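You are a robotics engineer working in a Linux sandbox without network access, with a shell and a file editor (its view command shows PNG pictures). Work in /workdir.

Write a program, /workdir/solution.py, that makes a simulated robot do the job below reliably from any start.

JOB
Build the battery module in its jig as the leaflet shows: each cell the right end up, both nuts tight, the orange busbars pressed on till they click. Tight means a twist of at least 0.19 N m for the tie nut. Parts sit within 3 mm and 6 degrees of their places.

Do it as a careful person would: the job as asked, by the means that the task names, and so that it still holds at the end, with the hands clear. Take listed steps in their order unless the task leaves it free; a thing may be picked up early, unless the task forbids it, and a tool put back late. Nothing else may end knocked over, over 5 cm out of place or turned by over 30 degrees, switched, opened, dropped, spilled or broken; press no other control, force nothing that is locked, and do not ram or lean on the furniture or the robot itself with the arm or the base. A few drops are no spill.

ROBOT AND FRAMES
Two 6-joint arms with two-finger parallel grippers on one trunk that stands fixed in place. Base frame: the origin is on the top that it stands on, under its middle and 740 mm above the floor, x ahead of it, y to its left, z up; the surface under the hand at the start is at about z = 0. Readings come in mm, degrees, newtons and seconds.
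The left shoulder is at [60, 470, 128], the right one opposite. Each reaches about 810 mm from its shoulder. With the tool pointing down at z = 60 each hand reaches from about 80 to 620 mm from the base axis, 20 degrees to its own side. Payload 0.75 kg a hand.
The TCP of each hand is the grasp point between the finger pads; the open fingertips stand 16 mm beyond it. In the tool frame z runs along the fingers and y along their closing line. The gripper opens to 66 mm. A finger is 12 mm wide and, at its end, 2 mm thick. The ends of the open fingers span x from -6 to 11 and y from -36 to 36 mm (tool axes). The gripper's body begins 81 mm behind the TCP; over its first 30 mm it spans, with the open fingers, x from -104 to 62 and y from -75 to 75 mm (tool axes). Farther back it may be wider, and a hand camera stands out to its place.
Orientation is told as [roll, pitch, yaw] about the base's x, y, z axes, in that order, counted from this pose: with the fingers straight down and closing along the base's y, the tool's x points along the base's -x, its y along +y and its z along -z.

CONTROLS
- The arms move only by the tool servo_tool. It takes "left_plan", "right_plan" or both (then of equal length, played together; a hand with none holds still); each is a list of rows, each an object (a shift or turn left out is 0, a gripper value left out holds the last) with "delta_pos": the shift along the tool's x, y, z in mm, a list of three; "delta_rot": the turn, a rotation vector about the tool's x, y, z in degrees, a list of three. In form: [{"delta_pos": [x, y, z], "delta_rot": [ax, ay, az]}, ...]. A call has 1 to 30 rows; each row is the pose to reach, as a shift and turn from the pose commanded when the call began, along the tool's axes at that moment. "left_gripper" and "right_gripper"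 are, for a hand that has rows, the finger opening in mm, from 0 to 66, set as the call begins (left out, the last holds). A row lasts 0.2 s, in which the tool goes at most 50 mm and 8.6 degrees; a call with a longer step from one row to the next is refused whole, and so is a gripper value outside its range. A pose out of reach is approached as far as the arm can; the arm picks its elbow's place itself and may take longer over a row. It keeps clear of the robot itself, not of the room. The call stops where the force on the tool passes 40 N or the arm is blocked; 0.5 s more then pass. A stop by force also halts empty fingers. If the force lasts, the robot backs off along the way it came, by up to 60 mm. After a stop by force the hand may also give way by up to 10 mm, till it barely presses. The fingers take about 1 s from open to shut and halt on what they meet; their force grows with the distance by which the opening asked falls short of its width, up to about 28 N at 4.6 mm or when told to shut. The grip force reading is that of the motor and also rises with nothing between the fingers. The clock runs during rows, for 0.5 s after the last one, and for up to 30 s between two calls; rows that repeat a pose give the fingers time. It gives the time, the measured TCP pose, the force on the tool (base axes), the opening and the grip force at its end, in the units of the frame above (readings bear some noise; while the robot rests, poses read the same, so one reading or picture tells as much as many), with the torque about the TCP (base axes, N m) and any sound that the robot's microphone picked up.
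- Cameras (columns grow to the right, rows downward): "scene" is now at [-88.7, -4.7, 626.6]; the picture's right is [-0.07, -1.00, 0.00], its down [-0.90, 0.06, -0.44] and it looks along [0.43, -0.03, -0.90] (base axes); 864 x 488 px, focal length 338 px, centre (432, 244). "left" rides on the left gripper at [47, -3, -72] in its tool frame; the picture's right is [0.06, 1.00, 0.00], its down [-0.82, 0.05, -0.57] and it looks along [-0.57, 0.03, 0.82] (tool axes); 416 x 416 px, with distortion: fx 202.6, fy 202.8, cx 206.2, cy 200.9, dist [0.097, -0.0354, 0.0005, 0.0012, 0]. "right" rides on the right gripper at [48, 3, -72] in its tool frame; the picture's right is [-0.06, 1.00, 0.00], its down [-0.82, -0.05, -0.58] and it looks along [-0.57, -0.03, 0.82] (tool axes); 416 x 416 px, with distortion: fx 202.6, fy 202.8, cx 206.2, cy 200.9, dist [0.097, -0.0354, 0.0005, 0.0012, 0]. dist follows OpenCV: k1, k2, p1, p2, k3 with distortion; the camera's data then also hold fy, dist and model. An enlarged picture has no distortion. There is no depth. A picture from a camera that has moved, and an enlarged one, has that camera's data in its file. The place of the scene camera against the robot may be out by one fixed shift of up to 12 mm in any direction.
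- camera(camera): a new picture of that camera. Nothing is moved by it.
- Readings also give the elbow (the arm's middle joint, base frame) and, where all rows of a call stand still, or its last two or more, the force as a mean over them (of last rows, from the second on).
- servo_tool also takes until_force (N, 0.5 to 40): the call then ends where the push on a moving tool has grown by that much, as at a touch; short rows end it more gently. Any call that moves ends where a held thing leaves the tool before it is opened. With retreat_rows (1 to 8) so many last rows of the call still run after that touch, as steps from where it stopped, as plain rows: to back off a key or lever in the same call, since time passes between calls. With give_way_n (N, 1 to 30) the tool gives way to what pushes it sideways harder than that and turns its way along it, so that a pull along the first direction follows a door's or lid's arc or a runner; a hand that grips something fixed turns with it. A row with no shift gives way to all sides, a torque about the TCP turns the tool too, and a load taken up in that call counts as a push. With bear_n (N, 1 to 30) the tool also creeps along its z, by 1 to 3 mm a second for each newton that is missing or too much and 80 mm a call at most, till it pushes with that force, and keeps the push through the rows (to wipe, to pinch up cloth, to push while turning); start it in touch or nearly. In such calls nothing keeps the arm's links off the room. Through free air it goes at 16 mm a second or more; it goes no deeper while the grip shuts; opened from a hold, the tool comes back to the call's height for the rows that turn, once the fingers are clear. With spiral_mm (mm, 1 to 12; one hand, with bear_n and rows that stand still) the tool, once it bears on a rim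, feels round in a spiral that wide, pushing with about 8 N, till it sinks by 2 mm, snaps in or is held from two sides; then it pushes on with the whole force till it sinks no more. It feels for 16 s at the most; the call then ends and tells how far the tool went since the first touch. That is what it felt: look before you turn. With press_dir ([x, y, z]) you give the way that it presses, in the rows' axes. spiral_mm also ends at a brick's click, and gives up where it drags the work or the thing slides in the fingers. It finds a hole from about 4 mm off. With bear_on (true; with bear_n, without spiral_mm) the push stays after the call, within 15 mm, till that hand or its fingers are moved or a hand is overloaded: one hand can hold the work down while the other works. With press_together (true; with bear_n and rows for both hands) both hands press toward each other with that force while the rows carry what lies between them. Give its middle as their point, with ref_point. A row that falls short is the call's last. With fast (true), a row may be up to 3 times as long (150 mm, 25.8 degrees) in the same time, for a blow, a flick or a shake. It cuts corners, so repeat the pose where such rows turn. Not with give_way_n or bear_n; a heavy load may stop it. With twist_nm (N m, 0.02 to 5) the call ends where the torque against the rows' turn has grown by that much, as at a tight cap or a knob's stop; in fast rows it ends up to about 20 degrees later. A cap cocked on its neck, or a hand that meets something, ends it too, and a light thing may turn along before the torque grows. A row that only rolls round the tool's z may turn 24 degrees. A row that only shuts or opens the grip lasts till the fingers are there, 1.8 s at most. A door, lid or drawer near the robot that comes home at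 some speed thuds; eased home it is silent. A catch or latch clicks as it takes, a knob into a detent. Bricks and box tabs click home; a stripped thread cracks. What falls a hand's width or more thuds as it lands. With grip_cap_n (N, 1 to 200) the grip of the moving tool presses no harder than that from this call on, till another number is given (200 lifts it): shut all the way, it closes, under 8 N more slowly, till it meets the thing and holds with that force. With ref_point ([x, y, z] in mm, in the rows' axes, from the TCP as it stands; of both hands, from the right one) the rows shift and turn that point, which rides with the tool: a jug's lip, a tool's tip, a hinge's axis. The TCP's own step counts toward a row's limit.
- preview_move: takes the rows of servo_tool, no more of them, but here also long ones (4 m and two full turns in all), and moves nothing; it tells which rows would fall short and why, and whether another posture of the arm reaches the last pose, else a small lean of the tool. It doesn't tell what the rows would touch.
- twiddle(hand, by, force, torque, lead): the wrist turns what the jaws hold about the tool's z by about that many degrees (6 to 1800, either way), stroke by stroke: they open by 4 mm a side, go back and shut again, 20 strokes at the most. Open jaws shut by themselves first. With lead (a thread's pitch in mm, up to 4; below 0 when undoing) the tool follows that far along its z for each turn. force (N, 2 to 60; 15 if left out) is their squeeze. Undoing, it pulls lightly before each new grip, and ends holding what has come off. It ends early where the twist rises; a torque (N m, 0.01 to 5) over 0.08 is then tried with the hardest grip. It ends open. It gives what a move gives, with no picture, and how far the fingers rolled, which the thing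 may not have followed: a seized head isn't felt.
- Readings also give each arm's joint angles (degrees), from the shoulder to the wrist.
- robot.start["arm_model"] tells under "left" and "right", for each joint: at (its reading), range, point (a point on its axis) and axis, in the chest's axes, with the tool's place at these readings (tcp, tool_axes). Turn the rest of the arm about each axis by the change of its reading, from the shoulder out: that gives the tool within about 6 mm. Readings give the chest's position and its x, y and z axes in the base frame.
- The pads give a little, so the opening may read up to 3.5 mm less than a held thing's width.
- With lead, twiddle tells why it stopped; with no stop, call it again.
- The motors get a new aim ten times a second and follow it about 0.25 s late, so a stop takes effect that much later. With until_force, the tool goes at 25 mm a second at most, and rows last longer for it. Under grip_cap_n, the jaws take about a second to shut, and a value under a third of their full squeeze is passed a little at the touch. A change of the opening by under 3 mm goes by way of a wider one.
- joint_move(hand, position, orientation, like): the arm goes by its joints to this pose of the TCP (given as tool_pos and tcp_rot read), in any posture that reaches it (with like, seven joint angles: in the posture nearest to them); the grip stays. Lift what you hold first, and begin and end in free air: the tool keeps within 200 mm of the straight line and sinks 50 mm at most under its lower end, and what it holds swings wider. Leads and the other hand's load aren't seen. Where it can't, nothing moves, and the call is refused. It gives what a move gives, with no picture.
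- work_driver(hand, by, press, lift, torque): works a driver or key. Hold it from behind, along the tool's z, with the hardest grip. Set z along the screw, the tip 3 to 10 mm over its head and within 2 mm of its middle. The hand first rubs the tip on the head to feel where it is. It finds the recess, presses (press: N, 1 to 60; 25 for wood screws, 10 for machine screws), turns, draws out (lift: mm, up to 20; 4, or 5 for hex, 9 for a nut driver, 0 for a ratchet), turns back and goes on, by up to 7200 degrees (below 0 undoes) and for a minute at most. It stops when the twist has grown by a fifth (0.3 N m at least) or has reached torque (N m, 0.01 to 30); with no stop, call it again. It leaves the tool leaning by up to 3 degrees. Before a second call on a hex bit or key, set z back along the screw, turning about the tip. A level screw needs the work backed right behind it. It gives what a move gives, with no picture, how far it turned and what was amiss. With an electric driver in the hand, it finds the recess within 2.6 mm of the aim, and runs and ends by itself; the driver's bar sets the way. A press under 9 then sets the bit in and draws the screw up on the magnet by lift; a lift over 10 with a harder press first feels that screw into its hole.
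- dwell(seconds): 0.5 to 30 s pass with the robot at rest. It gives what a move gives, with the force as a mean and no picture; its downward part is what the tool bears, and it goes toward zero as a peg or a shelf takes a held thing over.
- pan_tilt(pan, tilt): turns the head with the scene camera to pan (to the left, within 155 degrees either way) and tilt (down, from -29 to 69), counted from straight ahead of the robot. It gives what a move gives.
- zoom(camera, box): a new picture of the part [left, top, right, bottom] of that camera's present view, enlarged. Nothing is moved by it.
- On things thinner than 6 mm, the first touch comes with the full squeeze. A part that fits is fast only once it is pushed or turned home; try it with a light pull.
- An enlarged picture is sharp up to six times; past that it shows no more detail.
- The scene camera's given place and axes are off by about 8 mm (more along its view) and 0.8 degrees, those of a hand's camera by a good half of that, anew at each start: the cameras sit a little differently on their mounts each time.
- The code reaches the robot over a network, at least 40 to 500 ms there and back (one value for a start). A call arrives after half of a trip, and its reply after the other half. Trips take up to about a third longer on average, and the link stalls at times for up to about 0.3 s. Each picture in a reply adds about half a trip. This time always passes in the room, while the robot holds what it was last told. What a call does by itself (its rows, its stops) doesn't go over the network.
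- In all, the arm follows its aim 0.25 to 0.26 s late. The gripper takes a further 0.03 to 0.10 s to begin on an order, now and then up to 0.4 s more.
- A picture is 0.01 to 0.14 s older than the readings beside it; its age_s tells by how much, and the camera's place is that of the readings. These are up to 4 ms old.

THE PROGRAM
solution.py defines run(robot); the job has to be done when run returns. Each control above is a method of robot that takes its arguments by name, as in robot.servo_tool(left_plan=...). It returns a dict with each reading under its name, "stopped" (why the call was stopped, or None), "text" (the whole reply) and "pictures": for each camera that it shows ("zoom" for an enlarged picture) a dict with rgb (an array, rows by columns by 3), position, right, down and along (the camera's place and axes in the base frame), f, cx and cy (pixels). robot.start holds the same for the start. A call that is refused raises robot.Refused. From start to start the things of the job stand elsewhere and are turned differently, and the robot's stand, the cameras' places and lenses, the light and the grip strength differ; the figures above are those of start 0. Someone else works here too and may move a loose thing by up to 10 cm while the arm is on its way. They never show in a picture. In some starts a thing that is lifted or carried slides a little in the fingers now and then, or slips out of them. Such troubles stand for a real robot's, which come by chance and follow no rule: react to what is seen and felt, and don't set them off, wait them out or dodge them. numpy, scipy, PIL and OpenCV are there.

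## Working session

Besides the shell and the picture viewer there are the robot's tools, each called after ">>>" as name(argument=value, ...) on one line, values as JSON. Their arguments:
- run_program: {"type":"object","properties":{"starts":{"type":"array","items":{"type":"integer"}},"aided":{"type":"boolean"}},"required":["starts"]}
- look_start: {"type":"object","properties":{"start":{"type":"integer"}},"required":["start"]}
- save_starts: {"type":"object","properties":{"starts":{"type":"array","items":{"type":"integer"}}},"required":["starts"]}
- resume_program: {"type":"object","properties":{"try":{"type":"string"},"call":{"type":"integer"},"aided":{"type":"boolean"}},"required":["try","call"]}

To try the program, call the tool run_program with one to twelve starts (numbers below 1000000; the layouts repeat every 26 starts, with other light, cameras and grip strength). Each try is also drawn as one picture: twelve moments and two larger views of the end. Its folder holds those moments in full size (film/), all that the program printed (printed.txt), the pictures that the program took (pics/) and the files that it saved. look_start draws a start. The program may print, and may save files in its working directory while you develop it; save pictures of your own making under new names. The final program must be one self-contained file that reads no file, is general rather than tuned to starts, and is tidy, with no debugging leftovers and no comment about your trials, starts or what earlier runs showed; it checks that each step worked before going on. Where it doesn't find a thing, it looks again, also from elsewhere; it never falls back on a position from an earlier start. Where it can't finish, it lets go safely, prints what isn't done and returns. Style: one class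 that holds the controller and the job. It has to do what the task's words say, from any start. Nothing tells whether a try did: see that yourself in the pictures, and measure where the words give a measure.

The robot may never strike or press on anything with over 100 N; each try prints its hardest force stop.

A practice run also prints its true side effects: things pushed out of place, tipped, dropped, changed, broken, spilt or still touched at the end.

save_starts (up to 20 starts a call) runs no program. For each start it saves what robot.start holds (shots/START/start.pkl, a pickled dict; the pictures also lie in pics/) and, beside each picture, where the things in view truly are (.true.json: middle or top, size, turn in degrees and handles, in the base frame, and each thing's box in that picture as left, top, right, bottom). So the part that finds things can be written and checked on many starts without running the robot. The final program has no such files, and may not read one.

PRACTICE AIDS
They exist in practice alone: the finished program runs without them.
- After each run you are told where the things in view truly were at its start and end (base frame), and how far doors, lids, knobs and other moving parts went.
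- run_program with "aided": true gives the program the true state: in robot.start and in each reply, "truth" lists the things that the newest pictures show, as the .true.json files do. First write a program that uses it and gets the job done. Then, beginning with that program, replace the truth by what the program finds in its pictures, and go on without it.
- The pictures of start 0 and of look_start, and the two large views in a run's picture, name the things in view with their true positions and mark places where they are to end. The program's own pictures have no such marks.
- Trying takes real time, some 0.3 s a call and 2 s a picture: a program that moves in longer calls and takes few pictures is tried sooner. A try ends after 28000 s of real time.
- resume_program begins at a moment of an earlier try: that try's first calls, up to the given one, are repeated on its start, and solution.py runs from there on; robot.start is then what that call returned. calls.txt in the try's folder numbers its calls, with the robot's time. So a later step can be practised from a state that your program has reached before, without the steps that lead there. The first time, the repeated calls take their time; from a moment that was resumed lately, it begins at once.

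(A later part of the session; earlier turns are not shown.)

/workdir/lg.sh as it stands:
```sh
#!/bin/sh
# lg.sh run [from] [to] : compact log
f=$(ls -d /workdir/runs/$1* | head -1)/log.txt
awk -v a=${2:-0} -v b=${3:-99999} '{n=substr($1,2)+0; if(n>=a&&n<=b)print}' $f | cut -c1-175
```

>>> run_program(starts=[156,158,160,161,162,163,164,165,166,167])

```text
start 156: the program ran to its end; ended at 1843 s after 1017 calls; force stops 0; side effects: bm nut2 is still touched; picture: runs/049_start156/film.png
truly, at the start (base frame, mm): lower cell holder middle [97.0, -242.0, 47.0], turned -122.0 degrees; cooling plate middle [425.0, 291.0, 21.0], turned 95.0 degrees; upper cell holder middle [307.0, -385.0, 7.0], turned -107.0 degrees; module cell middle [252.0, 269.0, 39.0], turned -98.0 degrees; module cell middle [212.0, 319.0, 39.0], turned -51.0 degrees; module cell middle [200.0, 231.0, 39.0], turned -4.0 degrees; module cell middle [303.0, 306.0, 39.0], turned 43.0 degrees; module cell middle [285.0, 175.0, 39.0], turned 90.0 degrees; module cell middle [194.0, 188.0, 39.0], turned 137.0 degrees; module cell middle [240.0, 182.0, 39.0], turned -176.0 degrees; module cell middle [206.0, 275.0, 39.0], turned -129.0 degrees; module cell middle [246.0, 225.0, 39.0], turned -82.0 degrees; module cell middle [297.0, 263.0, 39.0], turned -35.0 degrees; module cell middle [257.0, 312.0, 39.0], turned 12.0 degrees; module cell middle [291.0, 219.0, 39.0], turned 59.0 degrees; insulated busbar middle [389.0, 51.0, 17.0], turned -81.0 degrees
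truly, at the end (base frame, mm): lower cell holder middle [97.0, -242.0, 47.0], turned -122.0 degrees; cooling plate middle [425.0, 291.0, 21.0], turned 95.0 degrees; upper cell holder middle [307.0, -385.0, 7.0], turned -107.0 degrees; module cell middle [200.0, 231.0, 39.0], turned -4.0 degrees; module cell middle [303.0, 306.0, 39.0], turned 43.0 degrees; module cell middle [285.0, 175.0, 39.0], turned 90.0 degrees; module cell middle [194.0, 188.0, 39.0], turned 137.0 degrees; module cell middle [240.0, 182.0, 39.0], turned -176.0 degrees; module cell middle [246.0, 225.0, 39.0], turned -82.0 degrees; module cell middle [291.0, 219.0, 39.0], turned 59.0 degrees; insulated busbar middle [389.0, 51.0, 17.0], turned -81.0 degrees; insulated busbar middle [401.0, -28.0, 17.0], turned -81.0 degrees; insulated busbar middle [414.0, -107.0, 17.0], turned -81.0 degrees; tie nut middle [460.0, -210.0, 9.0], turned -29.0 degrees; tie nut middle [110.0, 200.0, 60.0], turned 89.0 degrees; graded cell tray middle [249.0, 247.0, 12.0], turned -98.0 degrees
Trouble with a nut: dropped on purpose.
Trouble with a nut: it was set down and needs a new look.
Trouble with a nut: it is not where it was seen.
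Trouble with a nut: it was set down and needs a new look.
Trouble with a nut: it was set down and needs a new look.
Trouble with a nut: it was set down and needs a new look.
Trouble with a nut: it was set down and needs a new look.
Trouble with a nut: it was set down and needs a new look.
Trouble with a nut: it was set down and needs a new look.
Trouble with a nut: it was set down and needs a new look.
Trouble with a nut: it was set down and needs a new look.
Trouble with a nut: it was set down and needs a new look.
Trouble with a nut: it was set down and needs a new look.
Trouble with a nut: it was set down and needs a new look.
Trouble with a nut: it was set down and needs a new look.
Trouble with a nut: it was set down and needs a new look.
Trouble with a nut: it was set down and needs a new look.
Trouble with a nut: it was set down and needs a new look.
Trouble with a nut: it was set down and needs a new look.
Trouble with a nut: it was set down and needs a new look.
Trouble with a nut: it was set down and needs a new look.
Trouble with a nut: it was set down and needs a new look.
Trouble with a nut: it sits badly in the hand.
Trouble with a nut: it was set down and needs a new look.
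Trouble with a nut: it was set down and needs a new look.
Trouble with a nut: it sits badly in the hand.
calls 1017 t=1842.9 real=1776 cpu=169

start 158: the program ran to its end; ended at 1694 s after 986 calls; force stops 0; side effects: none; picture: runs/049_start158/film.png
truly, at the start (base frame, mm): lower cell holder middle [61.0, -183.0, 47.0], turned 109.0 degrees; cooling plate middle [346.0, 263.0, 21.0], turned 74.0 degrees; upper cell holder middle [319.0, -435.0, 7.0], turned 4.0 degrees; module cell middle [103.0, 253.0, 39.0], turned -80.0 degrees; module cell middle [49.0, 288.0, 39.0], turned -33.0 degrees; module cell middle [65.0, 201.0, 39.0], turned 14.0 degrees; module cell middle [140.0, 304.0, 39.0], turned 61.0 degrees; module cell middle [163.0, 174.0, 39.0], turned 108.0 degrees; module cell middle [73.0, 158.0, 39.0], turned 155.0 degrees; module cell middle [118.0, 166.0, 39.0], turned -158.0 degrees; module cell middle [57.0, 245.0, 39.0], turned -111.0 degrees; module cell middle [110.0, 210.0, 39.0], turned -64.0 degrees; module cell middle [148.0, 261.0, 39.0], turned -17.0 degrees; module cell middle [95.0, 296.0, 39.0], turned 30.0 degrees; module cell middle [156.0, 218.0, 39.0], turned 77.0 degrees; insulated busbar middle [400.0, 44.0, 17.0], turned -92.0 degrees
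truly, at the end (base frame, mm): lower cell holder middle [61.0, -183.0, 47.0], turned 109.0 degrees; cooling plate middle [346.0, 263.0, 21.0], turned 74.0 degrees; upper cell holder middle [319.0, -435.0, 7.0], turned 4.0 degrees; module cell middle [103.0, 253.0, 39.0], turned -80.0 degrees; module cell middle [49.0, 288.0, 39.0], turned -33.0 degrees; module cell middle [65.0, 201.0, 39.0], turned 14.0 degrees; module cell middle [140.0, 304.0, 39.0], turned 61.0 degrees; module cell middle [163.0, 174.0, 39.0], turned 108.0 degrees; module cell middle [73.0, 158.0, 39.0], turned 155.0 degrees; module cell middle [118.0, 166.0, 39.0], turned -158.0 degrees; module cell middle [57.0, 245.0, 39.0], turned -111.0 degrees; module cell middle [110.0, 210.0, 39.0], turned -64.0 degrees; module cell middle [148.0, 261.0, 39.0], turned -17.0 degrees; module cell middle [95.0, 296.0, 39.0], turned 30.0 degrees; module cell middle [156.0, 218.0, 39.0], turned 77.0 degrees; insulated busbar middle [400.0, 44.0, 17.0], turned -92.0 degrees
Trouble with a nut: dropped on purpose.
Trouble with a nut: it was set down and needs a new look.
Trouble with a nut: it was set down and needs a new look.
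Trouble with a nut: it was set down and needs a new look.
Trouble with a nut: it was set down and needs a new look.
Trouble with a nut: it was set down and needs a new look.
Trouble with a nut: it was set down and needs a new look.
Trouble with a nut: it was set down and needs a new look.
Trouble with a nut: it is not where it was seen.
Trouble with a nut: it was set down and needs a new look.
Trouble with a nut: it was set down and needs a new look.
Trouble with a nut: dropped on purpose.
Trouble with a nut: it was set down and needs a new look.
Trouble with a nut: it was set down and needs a new look.
Trouble with a nut: it was set down and needs a new look.
Trouble with a nut: it was set down and needs a new look.
Trouble with a nut: it was set down and needs a new look.
Trouble with a nut: it has slipped out of the hand.
Trouble with a nut: dropped on purpose.
Trouble with a nut: dropped on purpose.
Trouble with a nut: it was set down and needs a new look.
Trouble with a nut: it was set down and needs a new look.
Trouble with a nut: it was set down and needs a new look.
Trouble with a nut: it was set down and needs a new look.
Trouble with a nut: it was set down and needs a new look.
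Trouble with a nut: it is not where it was seen.
calls 986 t=1693.7 real=1688 cpu=152

start 160: the program ran to its end; ended at 1726 s after 884 calls; force stops 0; side effects: bm nut2 is still touched; picture: runs/049_start160/film.png
truly, at the start (base frame, mm): lower cell holder middle [129.0, -291.0, 47.0], turned -174.0 degrees; cooling plate middle [492.0, 367.0, 21.0], turned -162.0 degrees; upper cell holder middle [314.0, -363.0, 7.0], turned -92.0 degrees; module cell middle [179.0, 228.0, 39.0], turned -119.0 degrees; module cell middle [160.0, 289.0, 39.0], turned -72.0 degrees; module cell middle [118.0, 212.0, 39.0], turned -25.0 degrees; module cell middle [241.0, 244.0, 39.0], turned 22.0 degrees; module cell middle [177.0, 129.0, 39.0], turned 69.0 degrees; module cell middle [96.0, 174.0, 39.0], turned 116.0 degrees; module cell middle [137.0, 151.0, 39.0], turned 163.0 degrees; module cell middle [139.0, 250.0, 39.0], turned -150.0 degrees; module cell middle [158.0, 190.0, 39.0], turned -103.0 degrees; module cell middle [219.0, 206.0, 39.0], turned -56.0 degrees; module cell middle [201.0, 267.0, 39.0], turned -9.0 degrees; module cell middle [198.0, 167.0, 39.0], turned 38.0 degrees; insulated busbar middle [374.0, 144.0, 17.0], turned -77.0 degrees
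truly, at the end (base frame, mm): lower cell holder middle [129.0, -291.0, 47.0], turned -174.0 degrees; cooling plate middle [492.0, 367.0, 21.0], turned -162.0 degrees; upper cell holder middle [314.0, -363.0, 7.0], turned -92.0 degrees; module cell middle [179.0, 228.0, 39.0], turned -119.0 degrees; module cell middle [160.0, 289.0, 39.0], turned -72.0 degrees; module cell middle [118.0, 212.0, 39.0], turned -25.0 degrees; module cell middle [241.0, 244.0, 39.0], turned 22.0 degrees; module cell middle [177.0, 129.0, 39.0], turned 69.0 degrees; module cell middle [96.0, 174.0, 39.0], turned 116.0 degrees; module cell middle [137.0, 151.0, 39.0], turned 163.0 degrees; module cell middle [139.0, 250.0, 39.0], turned -150.0 degrees; module cell middle [158.0, 190.0, 39.0], turned -103.0 degrees; module cell middle [219.0, 206.0, 39.0], turned -56.0 degrees; module cell middle [201.0, 267.0, 39.0], turned -9.0 degrees; module cell middle [198.0, 167.0, 39.0], turned 38.0 degrees; insulated busbar middle [374.0, 144.0, 17.0], turned -77.0 degrees
Trouble with a nut: dropped on purpose.
Trouble with a nut: it was set down and needs a new look.
Trouble with a nut: it was set down and needs a new look.
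Trouble with a nut: it was set down and needs a new look.
Trouble with a nut: it was set down and needs a new look.
Trouble with a nut: it was set down and needs a new look.
Trouble with a nut: it was set down and needs a new look.
Trouble with a nut: dropped on purpose.
Trouble with a nut: dropped on purpose.
Trouble with a nut: it was set down and needs a new look.
Trouble with a nut: it was set down and needs a new look.
Trouble with a nut: it was set down and needs a new look.
Trouble with a nut: it was set down and needs a new look.
Trouble with a nut: it was set down and needs a new look.
Trouble with a nut: dropped on purpose.
Trouble with a nut: it was set down and needs a new look.
Trouble with a nut: it was set down and needs a new look.
Trouble with a nut: it was set down and needs a new look.
Trouble with a nut: it was set down and needs a new look.
Trouble with a nut: dropped on purpose.
Trouble with a nut: it was set down and needs a new look.
calls 884 t=1725.5 real=1551 cpu=130

start 161: the program ran to its end; ended at 1897 s after 932 calls; force stops 0; side effects: none; picture: runs/049_start161/film.png
truly, at the start (base frame, mm): lower cell holder middle [131.0, -293.0, 47.0], turned 142.0 degrees; cooling plate middle [524.0, 339.0, 21.0], turned 129.0 degrees; upper cell holder middle [326.0, -263.0, 7.0], turned -80.0 degrees; module cell middle [270.0, 346.0, 39.0], turned -92.0 degrees; module cell middle [225.0, 391.0, 39.0], turned -45.0 degrees; module cell middle [222.0, 303.0, 39.0], turned 2.0 degrees; module cell middle [317.0, 388.0, 39.0], turned 49.0 degrees; module cell middle [313.0, 256.0, 39.0], turned 96.0 degrees; module cell middle [221.0, 259.0, 39.0], turned 143.0 degrees; module cell middle [267.0, 258.0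, 39.0], turned -170.0 degrees; module cell middle [224.0, 347.0, 39.0], turned -123.0 degrees; module cell middle [268.0, 302.0, 39.0], turned -76.0 degrees; module cell middle [316.0, 344.0, 39.0], turned -29.0 degrees; module cell middle [271.0, 390.0, 39.0], turned 18.0 degrees; module cell middle [314.0, 300.0, 39.0], turned 65.0 degrees; insulated busbar middle [389.0, 131.0, 17.0], turned -84.0 degrees
truly, at the end (base frame, mm): lower cell holder middle [131.0, -293.0, 47.0], turned 142.0 degrees; cooling plate middle [524.0, 339.0, 21.0], turned 129.0 degrees; upper cell holder middle [326.0, -263.0, 7.0], turned -80.0 degrees; module cell middle [270.0, 346.0, 39.0], turned -92.0 degrees; module cell middle [225.0, 391.0, 39.0], turned -45.0 degrees; module cell middle [222.0, 303.0, 39.0], turned 2.0 degrees; module cell middle [317.0, 388.0, 39.0], turned 49.0 degrees; module cell middle [313.0, 256.0, 39.0], turned 96.0 degrees; module cell middle [221.0, 259.0, 39.0], turned 143.0 degrees; module cell middle [267.0, 258.0, 39.0], turned -170.0 degrees; module cell middle [224.0, 347.0, 39.0], turned -123.0 degrees; module cell middle [268.0, 302.0, 39.0], turned -76.0 degrees; module cell middle [316.0, 344.0, 39.0], turned -29.0 degrees; module cell middle [271.0, 390.0, 39.0], turned 18.0 degrees; module cell middle [314.0, 300.0, 39.0], turned 65.0 degrees; insulated busbar middle [389.0, 131.0, 17.0], turned -84.0 degrees
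Trouble with a nut: dropped on purpose.
Trouble with a nut: it was set down and needs a new look.
Trouble with a nut: it was set down and needs a new look.
Trouble with a nut: it was set down and needs a new look.
Trouble with a nut: it was set down and needs a new look.
Trouble with a nut: it is not where it was seen.
Trouble with a nut: dropped on purpose.
Trouble with a nut: it was set down and needs a new look.
Trouble with a nut: it was set down and needs a new look.
Trouble with a nut: it was set down and needs a new look.
Trouble with a nut: it was set down and needs a new look.
Trouble with a nut: it was set down and needs a new look.
Trouble with a nut: it is not where it was seen.
Trouble with a nut: it is not where it was seen.
Trouble with a nut: it was set down and needs a new look.
Trouble with a nut: it is not where it was seen.
Trouble with a nut: it was set down and needs a new look.
Trouble with a nut: it is not where it was seen.
Trouble with a nut: it is not where it was seen.
Trouble with a nut: it was set down and needs a new look.
Trouble with a nut: it is not where it was seen.
Trouble with a nut: it is not where it was seen.
Trouble with a nut: it was set down and needs a new look.
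Trouble with a nut: it is not where it was seen.
Trouble with a nut: it was set down and needs a new look.
Trouble with a nut: it is not where it was seen.
calls 932 t=1896.1 real=1731 cpu=154

start 162: the program ran to its end; ended at 1830 s after 985 calls; force stops 0; side effects: none; picture: runs/049_start162/film.png
truly, at the start (base frame, mm): lower cell holder middle [89.0, -309.0, 47.0], turned 150.0 degrees; cooling plate middle [146.0, 197.0, 21.0], turned 67.0 degrees; upper cell holder middle [352.0, -341.0, 7.0], turned -97.0 degrees; module cell middle [331.0, 261.0, 39.0], turned -75.0 degrees; module cell middle [275.0, 292.0, 39.0], turned -28.0 degrees; module cell middle [297.0, 207.0, 39.0], turned 19.0 degrees; module cell middle [364.0, 315.0, 39.0], turned 66.0 degrees; module cell middle [397.0, 188.0, 39.0], turned 113.0 degrees; module cell middle [308.0, 164.0, 39.0], turned 160.0 degrees; module cell middle [353.0, 176.0, 39.0], turned -153.0 degrees; module cell middle [286.0, 250.0, 39.0], turned -106.0 degrees; module cell middle [342.0, 219.0, 39.0], turned -59.0 degrees; module cell middle [375.0, 273.0, 39.0], turned -12.0 degrees; module cell middle [319.0, 304.0, 39.0], turned 35.0 degrees; module cell middle [386.0, 230.0, 39.0], turned 82.0 degrees; insulated busbar middle [410.0, 40.0, 17.0], turned -96.0 degrees
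truly, at the end (base frame, mm): lower cell holder middle [89.0, -309.0, 47.0], turned 150.0 degrees; cooling plate middle [146.0, 197.0, 21.0], turned 67.0 degrees; upper cell holder middle [352.0, -341.0, 7.0], turned -97.0 degrees; module cell middle [331.0, 261.0, 39.0], turned -75.0 degrees; module cell middle [275.0, 292.0, 39.0], turned -28.0 degrees; module cell middle [297.0, 207.0, 39.0], turned 19.0 degrees; module cell middle [364.0, 315.0, 39.0], turned 66.0 degrees; module cell middle [397.0, 188.0, 39.0], turned 113.0 degrees; module cell middle [308.0, 164.0, 39.0], turned 160.0 degrees; module cell middle [353.0, 176.0, 39.0], turned -153.0 degrees; module cell middle [286.0, 250.0, 39.0], turned -106.0 degrees; module cell middle [342.0, 219.0, 39.0], turned -59.0 degrees; module cell middle [375.0, 273.0, 39.0], turned -12.0 degrees; module cell middle [319.0, 304.0, 39.0], turned 35.0 degrees; module cell middle [386.0, 230.0, 39.0], turned 82.0 degrees; insulated busbar middle [410.0, 40.0, 17.0], turned -96.0 degrees
Trouble with a nut: dropped on purpose.
Trouble with a nut: it was set down and needs a new look.
Trouble with a nut: it was set down and needs a new look.
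Trouble with a nut: dropped on purpose.
Trouble with a nut: dropped on purpose.
Trouble with a nut: it was set down and needs a new look.
Trouble with a nut: it is not where it was seen.
Trouble with a nut: it was set down and needs a new look.
Trouble with a nut: it was set down and needs a new look.
Trouble with a nut: it was set down and needs a new look.
Trouble with a nut: it was set down and needs a new look.
Trouble with a nut: it was set down and needs a new look.
Trouble with a nut: dropped on purpose.
Trouble with a nut: it was set down and needs a new look.
Trouble with a nut: it was set down and needs a new look.
Trouble with a nut: dropped on purpose.
Trouble with a nut: it was set down and needs a new look.
Trouble with a nut: it was set down and needs a new look.
Trouble with a nut: it was set down and needs a new look.
Trouble with a nut: it was set down and needs a new look.
Trouble with a nut: it sits badly in the hand.
Trouble with a nut: it was set down and needs a new look.
Trouble with a nut: it was set down and needs a new look.
Trouble with a nut: it was set down and needs a new look.
Trouble with a nut: it is not where it was seen.
Trouble with a nut: it is not where it was seen.
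calls 985 t=1829.2 real=1718 cpu=149

start 163: the program ran to its end; ended at 1402 s after 771 calls; force stops 0; side effects: none; picture: runs/049_start163/film.png
truly, at the start (base frame, mm): lower cell holder middle [225.0, -368.0, 47.0], turned 114.0 degrees; cooling plate middle [50.0, 236.0, 21.0], turned 92.0 degrees; upper cell holder middle [358.0, -311.0, 7.0], turned -94.0 degrees; module cell middle [331.0, 318.0, 39.0], turned -119.0 degrees; module cell middle [312.0, 379.0, 39.0], turned -72.0 degrees; module cell middle [270.0, 302.0, 39.0], turned -25.0 degrees; module cell middle [393.0, 334.0, 39.0], turned 22.0 degrees; module cell middle [329.0, 219.0, 39.0], turned 69.0 degrees; module cell middle [248.0, 263.0, 39.0], turned 116.0 degrees; module cell middle [288.0, 241.0, 39.0], turned 163.0 degrees; module cell middle [291.0, 340.0, 39.0], turned -150.0 degrees; module cell middle [310.0, 280.0, 39.0], turned -103.0 degrees; module cell middle [371.0, 296.0, 39.0], turned -56.0 degrees; module cell middle [353.0, 356.0, 39.0], turned -9.0 degrees; module cell middle [350.0, 257.0, 39.0], turned 38.0 degrees; insulated busbar middle [435.0, 111.0, 17.0], turned -87.0 degrees
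truly, at the end (base frame, mm): lower cell holder middle [225.0, -368.0, 47.0], turned 114.0 degrees; cooling plate middle [50.0, 236.0, 21.0], turned 92.0 degrees; upper cell holder middle [356.0, -311.0, 7.0], turned -93.0 degrees; module cell middle [331.0, 318.0, 39.0], turned -119.0 degrees; module cell middle [312.0, 379.0, 39.0], turned -72.0 degrees; module cell middle [270.0, 302.0, 39.0], turned -25.0 degrees; module cell middle [393.0, 334.0, 39.0], turned 22.0 degrees; module cell middle [329.0, 219.0, 39.0], turned 69.0 degrees; module cell middle [248.0, 263.0, 39.0], turned 116.0 degrees; module cell middle [288.0, 241.0, 39.0], turned 163.0 degrees; module cell middle [291.0, 340.0, 39.0], turned -150.0 degrees; module cell middle [310.0, 280.0, 39.0], turned -103.0 degrees; module cell middle [371.0, 296.0, 39.0], turned -56.0 degrees; module cell middle [353.0, 356.0, 39.0], turned -9.0 degrees; module cell middle [350.0, 257.0, 39.0], turned 38.0 degrees; insulated busbar middle [435.0, 111.0, 17.0], turned -87.0 degrees
Trouble with a nut: dropped on purpose.
Trouble with a nut: it was set down and needs a new look.
Trouble with a nut: it was set down and needs a new look.
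Trouble with a nut: dropped on purpose.
Trouble with a nut: none was found standing.
Trouble with a nut: none was found standing.
Trouble with a nut: none was found standing.
Trouble with a nut: none was found standing.
Trouble with a nut: none was found standing.
Trouble with a nut: none was found standing.
Trouble with a nut: none was found standing.
Trouble with a nut: none was found standing.
Trouble with a nut: none was found standing.
Trouble with a nut: none was found standing.
Trouble with a nut: none was found standing.
Trouble with a nut: none was found standing.
Trouble with a nut: none was found standing.
Trouble with a nut: none was found standing.
Trouble with a nut: none was found standing.
Trouble with a nut: none was found standing.
Trouble with a nut: none was found standing.
Trouble with a nut: none was found standing.
Trouble with a nut: none was found standing.
Trouble with a nut: none was found standing.
Trouble with a nut: none was found standing.
Trouble with a nut: none was found standing.
calls 771 t=1401.8 real=1263 cpu=105

start 164: the program ran to its end; ended at 715 s after 372 calls; force stops 0; side effects: bm nut1 is still touched; picture: runs/049_start164/film.png
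truly, at the start (base frame, mm): lower cell holder middle [138.0, -308.0, 47.0], turned -155.0 degrees; cooling plate middle [392.0, 297.0, 21.0], turned -114.0 degrees; upper cell holder middle [315.0, -328.0, 7.0], turned -90.0 degrees; module cell middle [243.0, 319.0, 39.0], turned -93.0 degrees; module cell middle [199.0, 366.0, 39.0], turned -46.0 degrees; module cell middle [194.0, 278.0, 39.0], turned 1.0 degrees; module cell middle [291.0, 361.0, 39.0], turned 48.0 degrees; module cell middle [284.0, 229.0, 39.0], turned 95.0 degrees; module cell middle [192.0, 234.0, 39.0], turned 142.0 degrees; module cell middle [238.0, 231.0, 39.0], turned -171.0 degrees; module cell middle [197.0, 322.0, 39.0], turned -124.0 degrees; module cell middle [240.0, 275.0, 39.0], turned -77.0 degrees; module cell middle [289.0, 317.0, 39.0], turned -30.0 degrees; module cell middle [245.0, 363.0, 39.0], turned 17.0 degrees; module cell middle [286.0, 273.0, 39.0], turned 64.0 degrees; insulated busbar middle [409.0, 129.0, 17.0], turned -90.0 degrees
truly, at the end (base frame, mm): lower cell holder middle [138.0, -308.0, 47.0], turned -155.0 degrees; cooling plate middle [392.0, 297.0, 21.0], turned -114.0 degrees; upper cell holder middle [315.0, -328.0, 7.0], turned -90.0 degrees; module cell middle [243.0, 319.0, 39.0], turned -93.0 degrees; module cell middle [199.0, 366.0, 39.0], turned -46.0 degrees; module cell middle [194.0, 278.0, 39.0], turned 1.0 degrees; module cell middle [291.0, 361.0, 39.0], turned 48.0 degrees; module cell middle [284.0, 229.0, 39.0], turned 95.0 degrees; module cell middle [192.0, 234.0, 39.0], turned 142.0 degrees; module cell middle [238.0, 231.0, 39.0], turned -171.0 degrees; module cell middle [197.0, 322.0, 39.0], turned -124.0 degrees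; module cell middle [240.0, 275.0, 39.0], turned -77.0 degrees; module cell middle [289.0, 317.0, 39.0], turned -30.0 degrees; module cell middle [245.0, 363.0, 39.0], turned 17.0 degrees; module cell middle [286.0, 273.0, 39.0], turned 64.0 degrees; insulated busbar middle [409.0, 129.0, 17.0], turned -90.0 degrees
Trouble with a nut: dropped on purpose.
Trouble with a nut: it was set down and needs a new look.
Trouble with a nut: dropped on purpose.
Trouble with a nut: dropped on purpose.
Trouble with a nut: it was set down and needs a new look.
Trouble with a nut: it was set down and needs a new look.
Trouble with a nut: it is not where it was seen.
Trouble with a nut: dropped on purpose.
Trouble with a nut: dropped on purpose.
calls 372 t=714.9 real=740 cpu=55

start 165: the program ran to its end; ended at 1996 s after 1037 calls; force stops 0; side effects: none; picture: runs/049_start165/film.png
truly, at the start (base frame, mm): lower cell holder middle [36.0, -247.0, 47.0], turned -124.0 degrees; cooling plate middle [278.0, 429.0, 21.0], turned -133.0 degrees; upper cell holder middle [231.0, -347.0, 7.0], turned -75.0 degrees; module cell middle [126.0, 212.0, 39.0], turned -64.0 degrees; module cell middle [65.0, 231.0, 39.0], turned -17.0 degrees; module cell middle [104.0, 152.0, 39.0], turned 30.0 degrees; module cell middle [148.0, 272.0, 39.0], turned 77.0 degrees; module cell middle [206.0, 153.0, 39.0], turned 124.0 degrees; module cell middle [124.0, 112.0, 39.0], turned 171.0 degrees; module cell middle [165.0, 133.0, 39.0], turned -142.0 degrees; module cell middle [85.0, 191.0, 39.0], turned -95.0 degrees; module cell middle [146.0, 172.0, 39.0], turned -48.0 degrees; module cell middle [167.0, 232.0, 39.0], turned -1.0 degrees; module cell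 middle [106.0, 251.0, 39.0], turned 46.0 degrees; module cell middle [187.0, 193.0, 39.0], turned 93.0 degrees; insulated busbar middle [336.0, 70.0, 17.0], turned -78.0 degrees
truly, at the end (base frame, mm): lower cell holder middle [36.0, -247.0, 47.0], turned -124.0 degrees; cooling plate middle [278.0, 429.0, 21.0], turned -133.0 degrees; upper cell holder middle [231.0, -347.0, 7.0], turned -75.0 degrees; module cell middle [126.0, 212.0, 39.0], turned -64.0 degrees; module cell middle [65.0, 231.0, 39.0], turned -17.0 degrees; module cell middle [104.0, 152.0, 39.0], turned 30.0 degrees; module cell middle [148.0, 272.0, 39.0], turned 77.0 degrees; module cell middle [206.0, 153.0, 39.0], turned 124.0 degrees; module cell middle [124.0, 112.0, 39.0], turned 171.0 degrees; module cell middle [165.0, 133.0, 39.0], turned -142.0 degrees; module cell middle [85.0, 191.0, 39.0], turned -95.0 degrees; module cell middle [146.0, 172.0, 39.0], turned -48.0 degrees; module cell middle [167.0, 232.0, 39.0], turned -1.0 degrees; module cell middle [106.0, 251.0, 39.0], turned 46.0 degrees; module cell middle [187.0, 193.0, 39.0], turned 93.0 degrees; insulated busbar middle [336.0, 70.0, 17.0], turned -78.0 degrees
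Trouble with a nut: dropped on purpose.
Trouble with a nut: it was set down and needs a new look.
Trouble with a nut: it is not where it was seen.
Trouble with a nut: it was set down and needs a new look.
Trouble with a nut: it was set down and needs a new look.
Trouble with a nut: dropped on purpose.
Trouble with a nut: dropped on purpose.
Trouble with a nut: dropped on purpose.
Trouble with a nut: it was set down and needs a new look.
Trouble with a nut: it was set down and needs a new look.
Trouble with a nut: it was set down and needs a new look.
Trouble with a nut: it was set down and needs a new look.
Trouble with a nut: it was set down and needs a new look.
Trouble with a nut: it was set down and needs a new look.
Trouble with a nut: it was set down and needs a new look.
Trouble with a nut: it was set down and needs a new look.
Trouble with a nut: it was set down and needs a new look.
Trouble with a nut: it was set down and needs a new look.
Trouble with a nut: it was set down and needs a new look.
Trouble with a nut: it was set down and needs a new look.
Trouble with a nut: it was set down and needs a new look.
Trouble with a nut: it was set down and needs a new look.
Trouble with a nut: it was set down and needs a new look.
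Trouble with a nut: dropped on purpose.
Trouble with a nut: it was set down and needs a new look.
Trouble with a nut: it was set down and needs a new look.
calls 1037 t=1996.0 real=1935 cpu=190

start 166: the program ran to its end; ended at 1996 s after 1011 calls; force stops 0; side effects: none; picture: runs/049_start166/film.png
truly, at the start (base frame, mm): lower cell holder middle [196.0, -313.0, 47.0], turned 87.0 degrees; cooling plate middle [343.0, 449.0, 21.0], turned 21.0 degrees; upper cell holder middle [301.0, -304.0, 7.0], turned -91.0 degrees; module cell middle [368.0, 288.0, 39.0], turned -71.0 degrees; module cell middle [311.0, 315.0, 39.0], turned -24.0 degrees; module cell middle [339.0, 232.0, 39.0], turned 23.0 degrees; module cell middle [398.0, 344.0, 39.0], turned 70.0 degrees; module cell middle [440.0, 219.0, 39.0], turned 117.0 degrees; module cell middle [353.0, 190.0, 39.0], turned 164.0 degrees; module cell middle [397.0, 205.0, 39.0], turned -149.0 degrees; module cell middle [325.0, 273.0, 39.0], turned -102.0 degrees; module cell middle [383.0, 246.0, 39.0], turned -55.0 degrees; module cell middle [412.0, 303.0, 39.0], turned -8.0 degrees; module cell middle [354.0, 330.0, 39.0], turned 39.0 degrees; module cell middle [426.0, 261.0, 39.0], turned 86.0 degrees; insulated busbar middle [399.0, 90.0, 17.0], turned -90.0 degrees
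truly, at the end (base frame, mm): lower cell holder middle [196.0, -313.0, 47.0], turned 87.0 degrees; cooling plate middle [343.0, 449.0, 21.0], turned 21.0 degrees; upper cell holder middle [301.0, -304.0, 7.0], turned -91.0 degrees; module cell middle [368.0, 288.0, 39.0], turned -71.0 degrees; module cell middle [311.0, 315.0, 39.0], turned -24.0 degrees; module cell middle [339.0, 232.0, 39.0], turned 23.0 degrees; module cell middle [398.0, 344.0, 39.0], turned 70.0 degrees; module cell middle [440.0, 219.0, 39.0], turned 117.0 degrees; module cell middle [353.0, 190.0, 39.0], turned 164.0 degrees; module cell middle [397.0, 205.0, 39.0], turned -149.0 degrees; module cell middle [325.0, 273.0, 39.0], turned -102.0 degrees; module cell middle [383.0, 246.0, 39.0], turned -55.0 degrees; module cell middle [412.0, 303.0, 39.0], turned -8.0 degrees; module cell middle [354.0, 330.0, 39.0], turned 39.0 degrees; module cell middle [426.0, 261.0, 39.0], turned 86.0 degrees; insulated busbar middle [399.0, 90.0, 17.0], turned -90.0 degrees
Trouble with a nut: dropped on purpose.
Trouble with a nut: it was set down and needs a new look.
Trouble with a nut: dropped on purpose.
Trouble with a nut: it is not where it was seen.
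Trouble with a nut: it is not where it was seen.
Trouble with a nut: it is not where it was seen.
Trouble with a nut: it is not where it was seen.
Trouble with a nut: it is not where it was seen.
Trouble with a nut: it is not where it was seen.
Trouble with a nut: it is not where it was seen.
Trouble with a nut: it is not where it was seen.
Trouble with a nut: it is not where it was seen.
Trouble with a nut: it is not where it was seen.
Trouble with a nut: it is not where it was seen.
Trouble with a nut: it is not where it was seen.
Trouble with a nut: it is not where it was seen.
Trouble with a nut: it is not where it was seen.
Trouble with a nut: it is not where it was seen.
Trouble with a nut: it is not where it was seen.
Trouble with a nut: it is not where it was seen.
Trouble with a nut: it is not where it was seen.
Trouble with a nut: it is not where it was seen.
Trouble with a nut: it is not where it was seen.
Trouble with a nut: it is not where it was seen.
Trouble with a nut: it is not where it was seen.
Trouble with a nut: it is not where it was seen.
calls 1011 t=1996.3 real=1649 cpu=129

start 167: the program ran to its end; ended at 958 s after 569 calls; force stops 18, the hardest at 82 N; side effects: none; picture: runs/049_start167/film.png
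truly, at the start (base frame, mm): lower cell holder middle [69.0, -268.0, 47.0], turned 11.0 degrees; cooling plate middle [342.0, 331.0, 21.0], turned 107.0 degrees; upper cell holder middle [285.0, -365.0, 7.0], turned -76.0 degrees; module cell middle [119.0, 250.0, 39.0], turned -121.0 degrees; module cell middle [102.0, 311.0, 39.0], turned -74.0 degrees; module cell middle [57.0, 235.0, 39.0], turned -27.0 degrees; module cell middle [181.0, 264.0, 39.0], turned 20.0 degrees; module cell middle [114.0, 151.0, 39.0], turned 67.0 degrees; module cell middle [35.0, 197.0, 39.0], turned 114.0 degrees; module cell middle [74.0, 174.0, 39.0], turned 161.0 degrees; module cell middle [80.0, 273.0, 39.0], turned -152.0 degrees; module cell middle [97.0, 212.0, 39.0], turned -105.0 degrees; module cell middle [159.0, 226.0, 39.0], turned -58.0 degrees; module cell middle [141.0, 288.0, 39.0], turned -11.0 degrees; module cell middle [136.0, 188.0, 39.0], turned 36.0 degrees; insulated busbar middle [350.0, 101.0, 17.0], turned -81.0 degrees
truly, at the end (base frame, mm): lower cell holder middle [69.0, -268.0, 47.0], turned 11.0 degrees; cooling plate middle [342.0, 331.0, 21.0], turned 107.0 degrees; upper cell holder middle [285.0, -365.0, 7.0], turned -76.0 degrees; module cell middle [119.0, 250.0, 39.0], turned -121.0 degrees; module cell middle [102.0, 311.0, 39.0], turned -74.0 degrees; module cell middle [57.0, 235.0, 39.0], turned -27.0 degrees; module cell middle [181.0, 264.0, 39.0], turned 20.0 degrees; module cell middle [114.0, 151.0, 39.0], turned 67.0 degrees; module cell middle [35.0, 197.0, 39.0], turned 114.0 degrees; module cell middle [74.0, 174.0, 39.0], turned 161.0 degrees; module cell middle [80.0, 273.0, 39.0], turned -152.0 degrees; module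 cell middle [97.0, 212.0, 39.0], turned -105.0 degrees; module cell middle [159.0, 226.0, 39.0], turned -58.0 degrees; module cell middle [141.0, 288.0, 39.0], turned -11.0 degrees; module cell middle [136.0, 188.0, 39.0], turned 36.0 degrees; insulated busbar middle [350.0, 101.0, 17.0], turned -81.0 degrees
Trouble with a nut: dropped on purpose.
Trouble with a nut: dropped on purpose.
Trouble with a nut: it is not where it was seen.
Trouble with a nut: it was set down and needs a new look.
Trouble with a nut: it was set down and needs a new look.
Trouble with a nut: it was set down and needs a new look.
Trouble with a nut: it was set down and needs a new look.
Trouble with a nut: the right arm did not get where it was sent.
Trouble with a nut: the right arm did not get where it was sent.
Trouble with a nut: the right arm did not get where it was sent.
Trouble with a nut: the right arm did not get where it was sent.
Trouble with a nut: the right arm did not get where it was sent.
Trouble with a nut: the right arm did not get where it was sent.
Trouble with a nut: the right arm did not get where it was sent.
Trouble with a nut: the right arm did not get where it was sent.
Trouble with a nut: the right arm did not get where it was sent.
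Trouble with a nut: the right arm did not get where it was sent.
Trouble with a nut: the right arm did not get where it was sent.
Trouble with a nut: the right arm did not get where it was sent.
Trouble with a nut: the right arm did not get where it was sent.
Trouble with a nut: the right arm did not get where it was sent.
Trouble with a nut: the right arm did not get where it was sent.
Trouble with a nut: the right arm did not get where it was sent.
Trouble with a nut: the right arm did not get where it was sent.
Trouble with a nut: the right arm did not get where it was sent.
Trouble with a nut: the right arm did not get where it was sent.
calls 569 t=957.6 real=940 cpu=79
```

```bash
cd /workdir && cat > t54.py <<'EOF'
import glob,sys,re,numpy as np
for d in sorted(glob.glob(f'runs/{sys.argv[1]}*')):
    out=[]; L=open(d+'/log.txt').read().split('\n')
    for i,l in enumerate(L):
        n=l.split(']')[0][1:]
        if '** stray' in l:
            v=np.array(re.findall(r'-?\d+\.?\d*',l.split(' 0 ',1)[1]),float); m=[x for x in L[i+1:i+3] if ' sees ' in x]
            out.append(f"{n}:{round(np.degrees(np.arccos(np.clip(v[5],-1,1))))}"+('' if m and ' ok ' in m[0] else '?')+(f'z{v[2]:.0f}' if v[2]>14.5 else ''))
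        elif '** aside' in l: out.append('>'+l.split()[-1])
        elif '** DROP' in l: out.append('| D')
        elif 'MISHAP' in l and 'new look' not in l and 'purpose' not in l: out.append('!'+''.join(w[0] for w in l.split('a nut')[-1].split()))
    print(d[-3:],' '.join(out[:int(sys.argv[2])]))
EOF
python t54.py 049 30
```

```text
156 | D 71:180 >180 109:180 !iinwiws 135:180 >180 176:180 >180 221:180 >90 273:90 >90 320:90 >90 357:90 >90 405:90 >0 447:180 >90 486:90 >90 524:90 >0 567:180 >180 608:180 >90 648:90
158 | D 69:180 >90 112:90 >0 151:180 >90 189:90 >90 227:90 >0 266:180 >180 304:180 >90 341:90 !iinwiws 368:90 >90 407:90 >0 447:0 | D 478:90 >90 514:90 >90 551:90 >90 590:90
160 | D 72:180 >90 115:90 >90 155:90 >90 192:90 >0 236:180 >90 282:90 >0 324:0 | D 359:0z18 | D 392:180 >90 433:90 >90 474:90 >90 517:90 >90 554:90 >0 596:0 | D 630:180
161 | D 71:180 >90 112:90 >90 155:90 >90 193:90 >90 238:90 !iinwiws 268:0 | D 304:180 >180 347:180 >180 391:180 >180 431:180 >180 473:180 >90 514:90 !iinwiws 540:90 !iinwiws 566:90 >90 607:90
162 | D 71:180 >90 112:90 >0 153:0 | D 187:0z19 | D 218:180 >90 260:90 !iinwiws 288:90 >90 325:90 >90 365:90 >90 406:90 >90 446:90 >0 491:0 | D 523:180 >90 565:90 >0 609:0
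163 | D 71:180 >90 117:90 >0 158:0 | D !nwfs !nwfs !nwfs !nwfs !nwfs !nwfs !nwfs !nwfs !nwfs !nwfs !nwfs !nwfs !nwfs !nwfs !nwfs !nwfs !nwfs !nwfs !nwfs !nwfs !nwfs !nwfs
164 | D 74:40z21 >0 123:0 | D 157:0 | D 189:180 >90 232:90 >0 272:0 !iinwiws 297:0 | D 328:0 | D 363:0
165 | D 73:180 >90 115:90 !iinwiws 142:90 >90 185:90 >0 227:0 | D 266:0z18 | D 301:0 | D 335:180 >180 377:180 >180 419:180 >180 462:180 >180 503:180 >180 542:180 >180 581:180 >180 621:180
166 | D 71:40z21 >0 112:0 | D 144:90? !iinwiws 183:90? !iinwiws 220:90? !iinwiws 257:90? !iinwiws 294:90? !iinwiws 331:90? !iinwiws 368:90? !iinwiws 407:90? !iinwiws 446:90? !iinwiws 483:90? !iinwiws 522:90? !iinwiws 561:90? !iinwiws 603:90?
167 | D 68:0 | D 102:90z22 !iinwiws 126:90z22 >0 165:180 >180 203:180 >180 243:180 >180 !tradngwiws !tradngwiws !tradngwiws !tradngwiws !tradngwiws !tradngwiws !tradngwiws !tradngwiws !tradngwiws !tradngwiws !tradngwiws !tradngwiws !tradngwiws !tradngwiws !tradngwiws !tradngwiws !tradngwiws
```

```bash
cd /workdir && ./lg.sh 049_start167 243 292 | grep -v " sees [^n]" | cut -c1-150 | head -32; head -4 runs/049_start167/replies.txt | cut -c1-330
```

```text
[243] ** stray nut 0 [ 400.26 -211.02    8.74] [-0. -0. -1.]
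[243]    r sees nut32 ok n=89 share=0.80 surp=1.4 step=[-0.13 -0.14  0.31  0.4   0.1  10.24]
[243]    s sees nut32 ok n=91 share=0.85 surp=1.8 step=[ 0.62  1.03 -0.48  0.33 -0.2  -0.27]
[244] r move to [ 332.3 -440.1  227.1] err=[ 2.19 -0.24 -2.69 -0.08  0.48 -0.15] F=[4.8, -0.1, 1.0] g=65.8 
[244] ** choice nut right 31.2 0 120 [  2.5  -0.   -2.  180.   -0.    0. ]
[246] r move to [ 400.8 -208.7   83.1] err=[ 0.5  -0.48 -0.68  0.13  0.03 -0.13] F=[0.5, 1.5, 3.2] g=37.6 
[247]    r sees nut32 ok n=79 share=0.94 surp=1.2 step=[-0.16  0.25  0.84 -0.36 -0.1   0.31]
[248] r move to [ 400.8 -208.6   39.1] err=[ 0.51 -0.44 -0.2   0.11 -0.23 -0.02] F=[1.2, -0.3, 3.9] g=37.6 
[249]    r sees nut32 ok n=85 share=0.82 surp=1.1 step=[-0.25 -0.3  -0.44  0.12 -0.07 -1.59]
[250] r move to [ 400.  -209.    38.9] err=[-0.21 -0.52 -0.25 -0.2   0.18  0.07] F=[-0.4, 0.3, 0.0] g=37.6 
[251] r move (contact) to [ 400.7 -208.6   18.7] err=[ 0.52 -0.11 -0.41 -0.09  0.09  0.07] F=[2.6, 1.0, 2.9] g=37.6 
[252] ** gripped 24.8 20.1 [ 0.59 -0.29 -0.82 -0.09 -0.03  0.08]
[253] r move (contact) to [ 399.6 -209.9   59.6] err=[-1.16 -1.12 -3.66 -0.32  0.28  0.01] F=[0.0, -0.2, -5.7] g=24.8 
[254]    r sees nut32 ok n=71 share=0.75 surp=1.0 step=[ 0.71 -0.   -0.68  0.25  0.54 -0.93]
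[254] ** in hand [  2.2   -0.12   1.87 179.44   1.55   0.55] 24.8
[256] r move to [ 332.6 -439.8  228. ] err=[ 2.48 -0.04 -1.76 -0.23  0.14  0.01] F=[5.0, 0.9, 1.6] g=24.8 
[257] ** aside [112. -66.  17.] 1456.3313504996581 136 180
[260] r move to [111.9 -67.3  43.7] err=[ 1.31  0.43 -0.12 -0.15  0.08 -0.26] F=[0.8, 1.7, 3.1] g=24.8 
[261]    r sees nut32 ok n=67 share=0.75 surp=0.3 step=[-0.04 -0.08 -0.12  0.   -0.04 -0.  ]
[262] r move (contact) to [111.1 -67.5  18.8] err=[ 0.54  0.12  1.83  0.11 -0.01  0.05] F=[0.3, 0.4, 10.9] g=24.8 
[264] r move (contact) to [110.7 -69.3  57.4] err=[-0.13 -0.99 -3.25 -0.36  0.05 -0.09] F=[0.0, -1.3, -5.4] g=39.7 
[264] ** MISHAP a nut it was set down and needs a new look
[266] r move (contact) to [110.9 -70.5  86.1] err=[-0.25 -1.31 -2.61  0.    0.    0.01] F=[0.3, 0.6, -5.3] g=49.9 
[269] r move to [ 331.5 -440.2  227.9] err=[ 1.51 -0.21 -2.13 -0.21  0.43  0.17] F=[3.6, 0.8, 0.6] g=49.9 
[279] r move to [ 574.6 -676.   154.3] err=[-1.22  1.27  5.78 -0.23 -0.36 -0.22] F=[-16.8, 7.2, -5.2] g=66.1 
[281] r move to [ 581.2 -639.6  151.3] err=[-28.82 -89.92   2.76  -0.51   1.96 102.28] F=[2.4, -0.8, 1.8] g=66.1 stopped in row 13 (right hand): the f
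[281] ** MISHAP a nut the right arm did not get where it was sent
[283] r move (contact) to [ 580.8 -639.9  189.3] err=[-0.15 -0.19  8.16 -0.34 -1.33 -0.02] F=[-1.3, 1.4, -5.0] g=66.1 
[285] r move to [ 333.  -440.9  228.3] err=[ 3.01 -0.91 -1.73 -0.1   0.23  0.17] F=[7.7, 0.0, 4.3] g=66.1 
48 servo_tool None ['heard: thud']
281 servo_tool stopped in row 13 (right hand): the force on the tool passed its limit at 78 N (the readings are from after the stop); the commanded pose is now the measured one ['stops so far: 1, the hardest at 78 N', 'stopped in row 13 (right hand): the force on the tool passed its limit at 78 N (the readings are from after the
282 servo_tool None ['stops so far: 1, the hardest at 78 N']
283 servo_tool None ['stops so far: 1, the hardest at 78 N']
```

```bash
cd /workdir && grep -h "choice\|aside" runs/049_start165/log.txt | sed -n '10,19p' | cut -c1-130; grep -h "choice\|aside" runs/049_start160/log.txt | sed -n '2,11p' | cut -c1-130
```

```text
[267] ** choice nut right 1.9 0.5 240 [  0.   0.  21.   0.   0. 180.]
[302] ** choice nut right 1.9 0.5 100 [  0.   0.  21.   0.   0. 180.]
[336] ** choice nut right 32.9 0 40 [  2.5  -0.   -2.  180.   -0.    0. ]
[351] ** aside [ 304. -234.   17.] 1454.2699686572473 160 180
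[378] ** choice nut right 31.1 0 80 [  2.5  -0.   -2.  180.   -0.    0. ]
[392] ** aside [ 376. -258.   17.] 1454.5108008851078 160 180
[420] ** choice nut right 31.1 0 80 [  2.5  -0.   -2.  180.   -0.    0. ]
[434] ** aside [ 376. -210.   17.] 1454.8505697495914 160 180
[463] ** choice nut right 31.5 0 80 [  2.5  -0.   -2.  180.   -0.    0. ]
[476] ** aside [ 400. -234.   17.] 1454.9327772436116 160 180
[73] ** choice nut right 30.3 0 80 [  8.55  -0.     0.74 168.04  -0.    64.51]
[87] ** aside [136.  -98.5  12.7] 15.322396178996922 144 90
[116] ** choice nut right 16.2 0 0 [ 10.    -0.    13.5  127.28  -0.   127.28]
[130] ** aside [ 112.  -218.5   12.7] 12.252636024678594 144 90
[156] ** choice nut right 26.2 0 0 [10.  -0.   8.5  0.  90.  -0. ]
[166] ** aside [142.01 -83.99  12.7 ] 13.796730911247668 144 90
[193] ** choice nut right 17.6 0 0 [  5.76  -0.    19.55  73.21  -0.   164.44]
[209] ** aside [ 184. -114.    0.] 8.870935803093033 237 0
[237] ** choice nut right 23.6 0 320 [  8.55  -0.     0.74 168.04  -0.    64.51]
[253] ** aside [118.01 -59.99  12.7 ] 17.352955837610384 144 90
```

```bash
cd /workdir && ls runs/049_start167/v | awk '$1>="0269"&&$1<="0281"' | tr '\n' ' '; python - <<'EOF'
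import cv2,numpy as np,glob
a=cv2.imread('runs/049_start167/v/0276.jpg'); b=cv2.imread('runs/049_start167/v/0280.jpg'); c=cv2.imread('runs/049_start167/v/0271.jpg')
f=sorted(glob.glob('runs/049_start167/film/*')); d=cv2.imread(f[-1]); print(f[-2:])
r=lambda im,h=300: cv2.resize(im,(int(im.shape[1]*h/im.shape[0]),h))
top=np.hstack([r(a),r(b)]); bot=np.hstack([r(c),r(d)]); w=max(top.shape[1],bot.shape[1])
cv2.imwrite('pics/m.png',np.vstack([np.pad(x,((0,0),(0,w-x.shape[1]),(0,0))) for x in (top,bot)]))
EOF
```

```text
0270.jpg 0271.jpg 0272.jpg 0273.jpg 0274.jpg 0275.jpg 0276.jpg 0277.jpg 0278.jpg 0280.jpg ['runs/049_start167/film/10_834s.png', 'runs/049_start167/film/11_958s.png']
```

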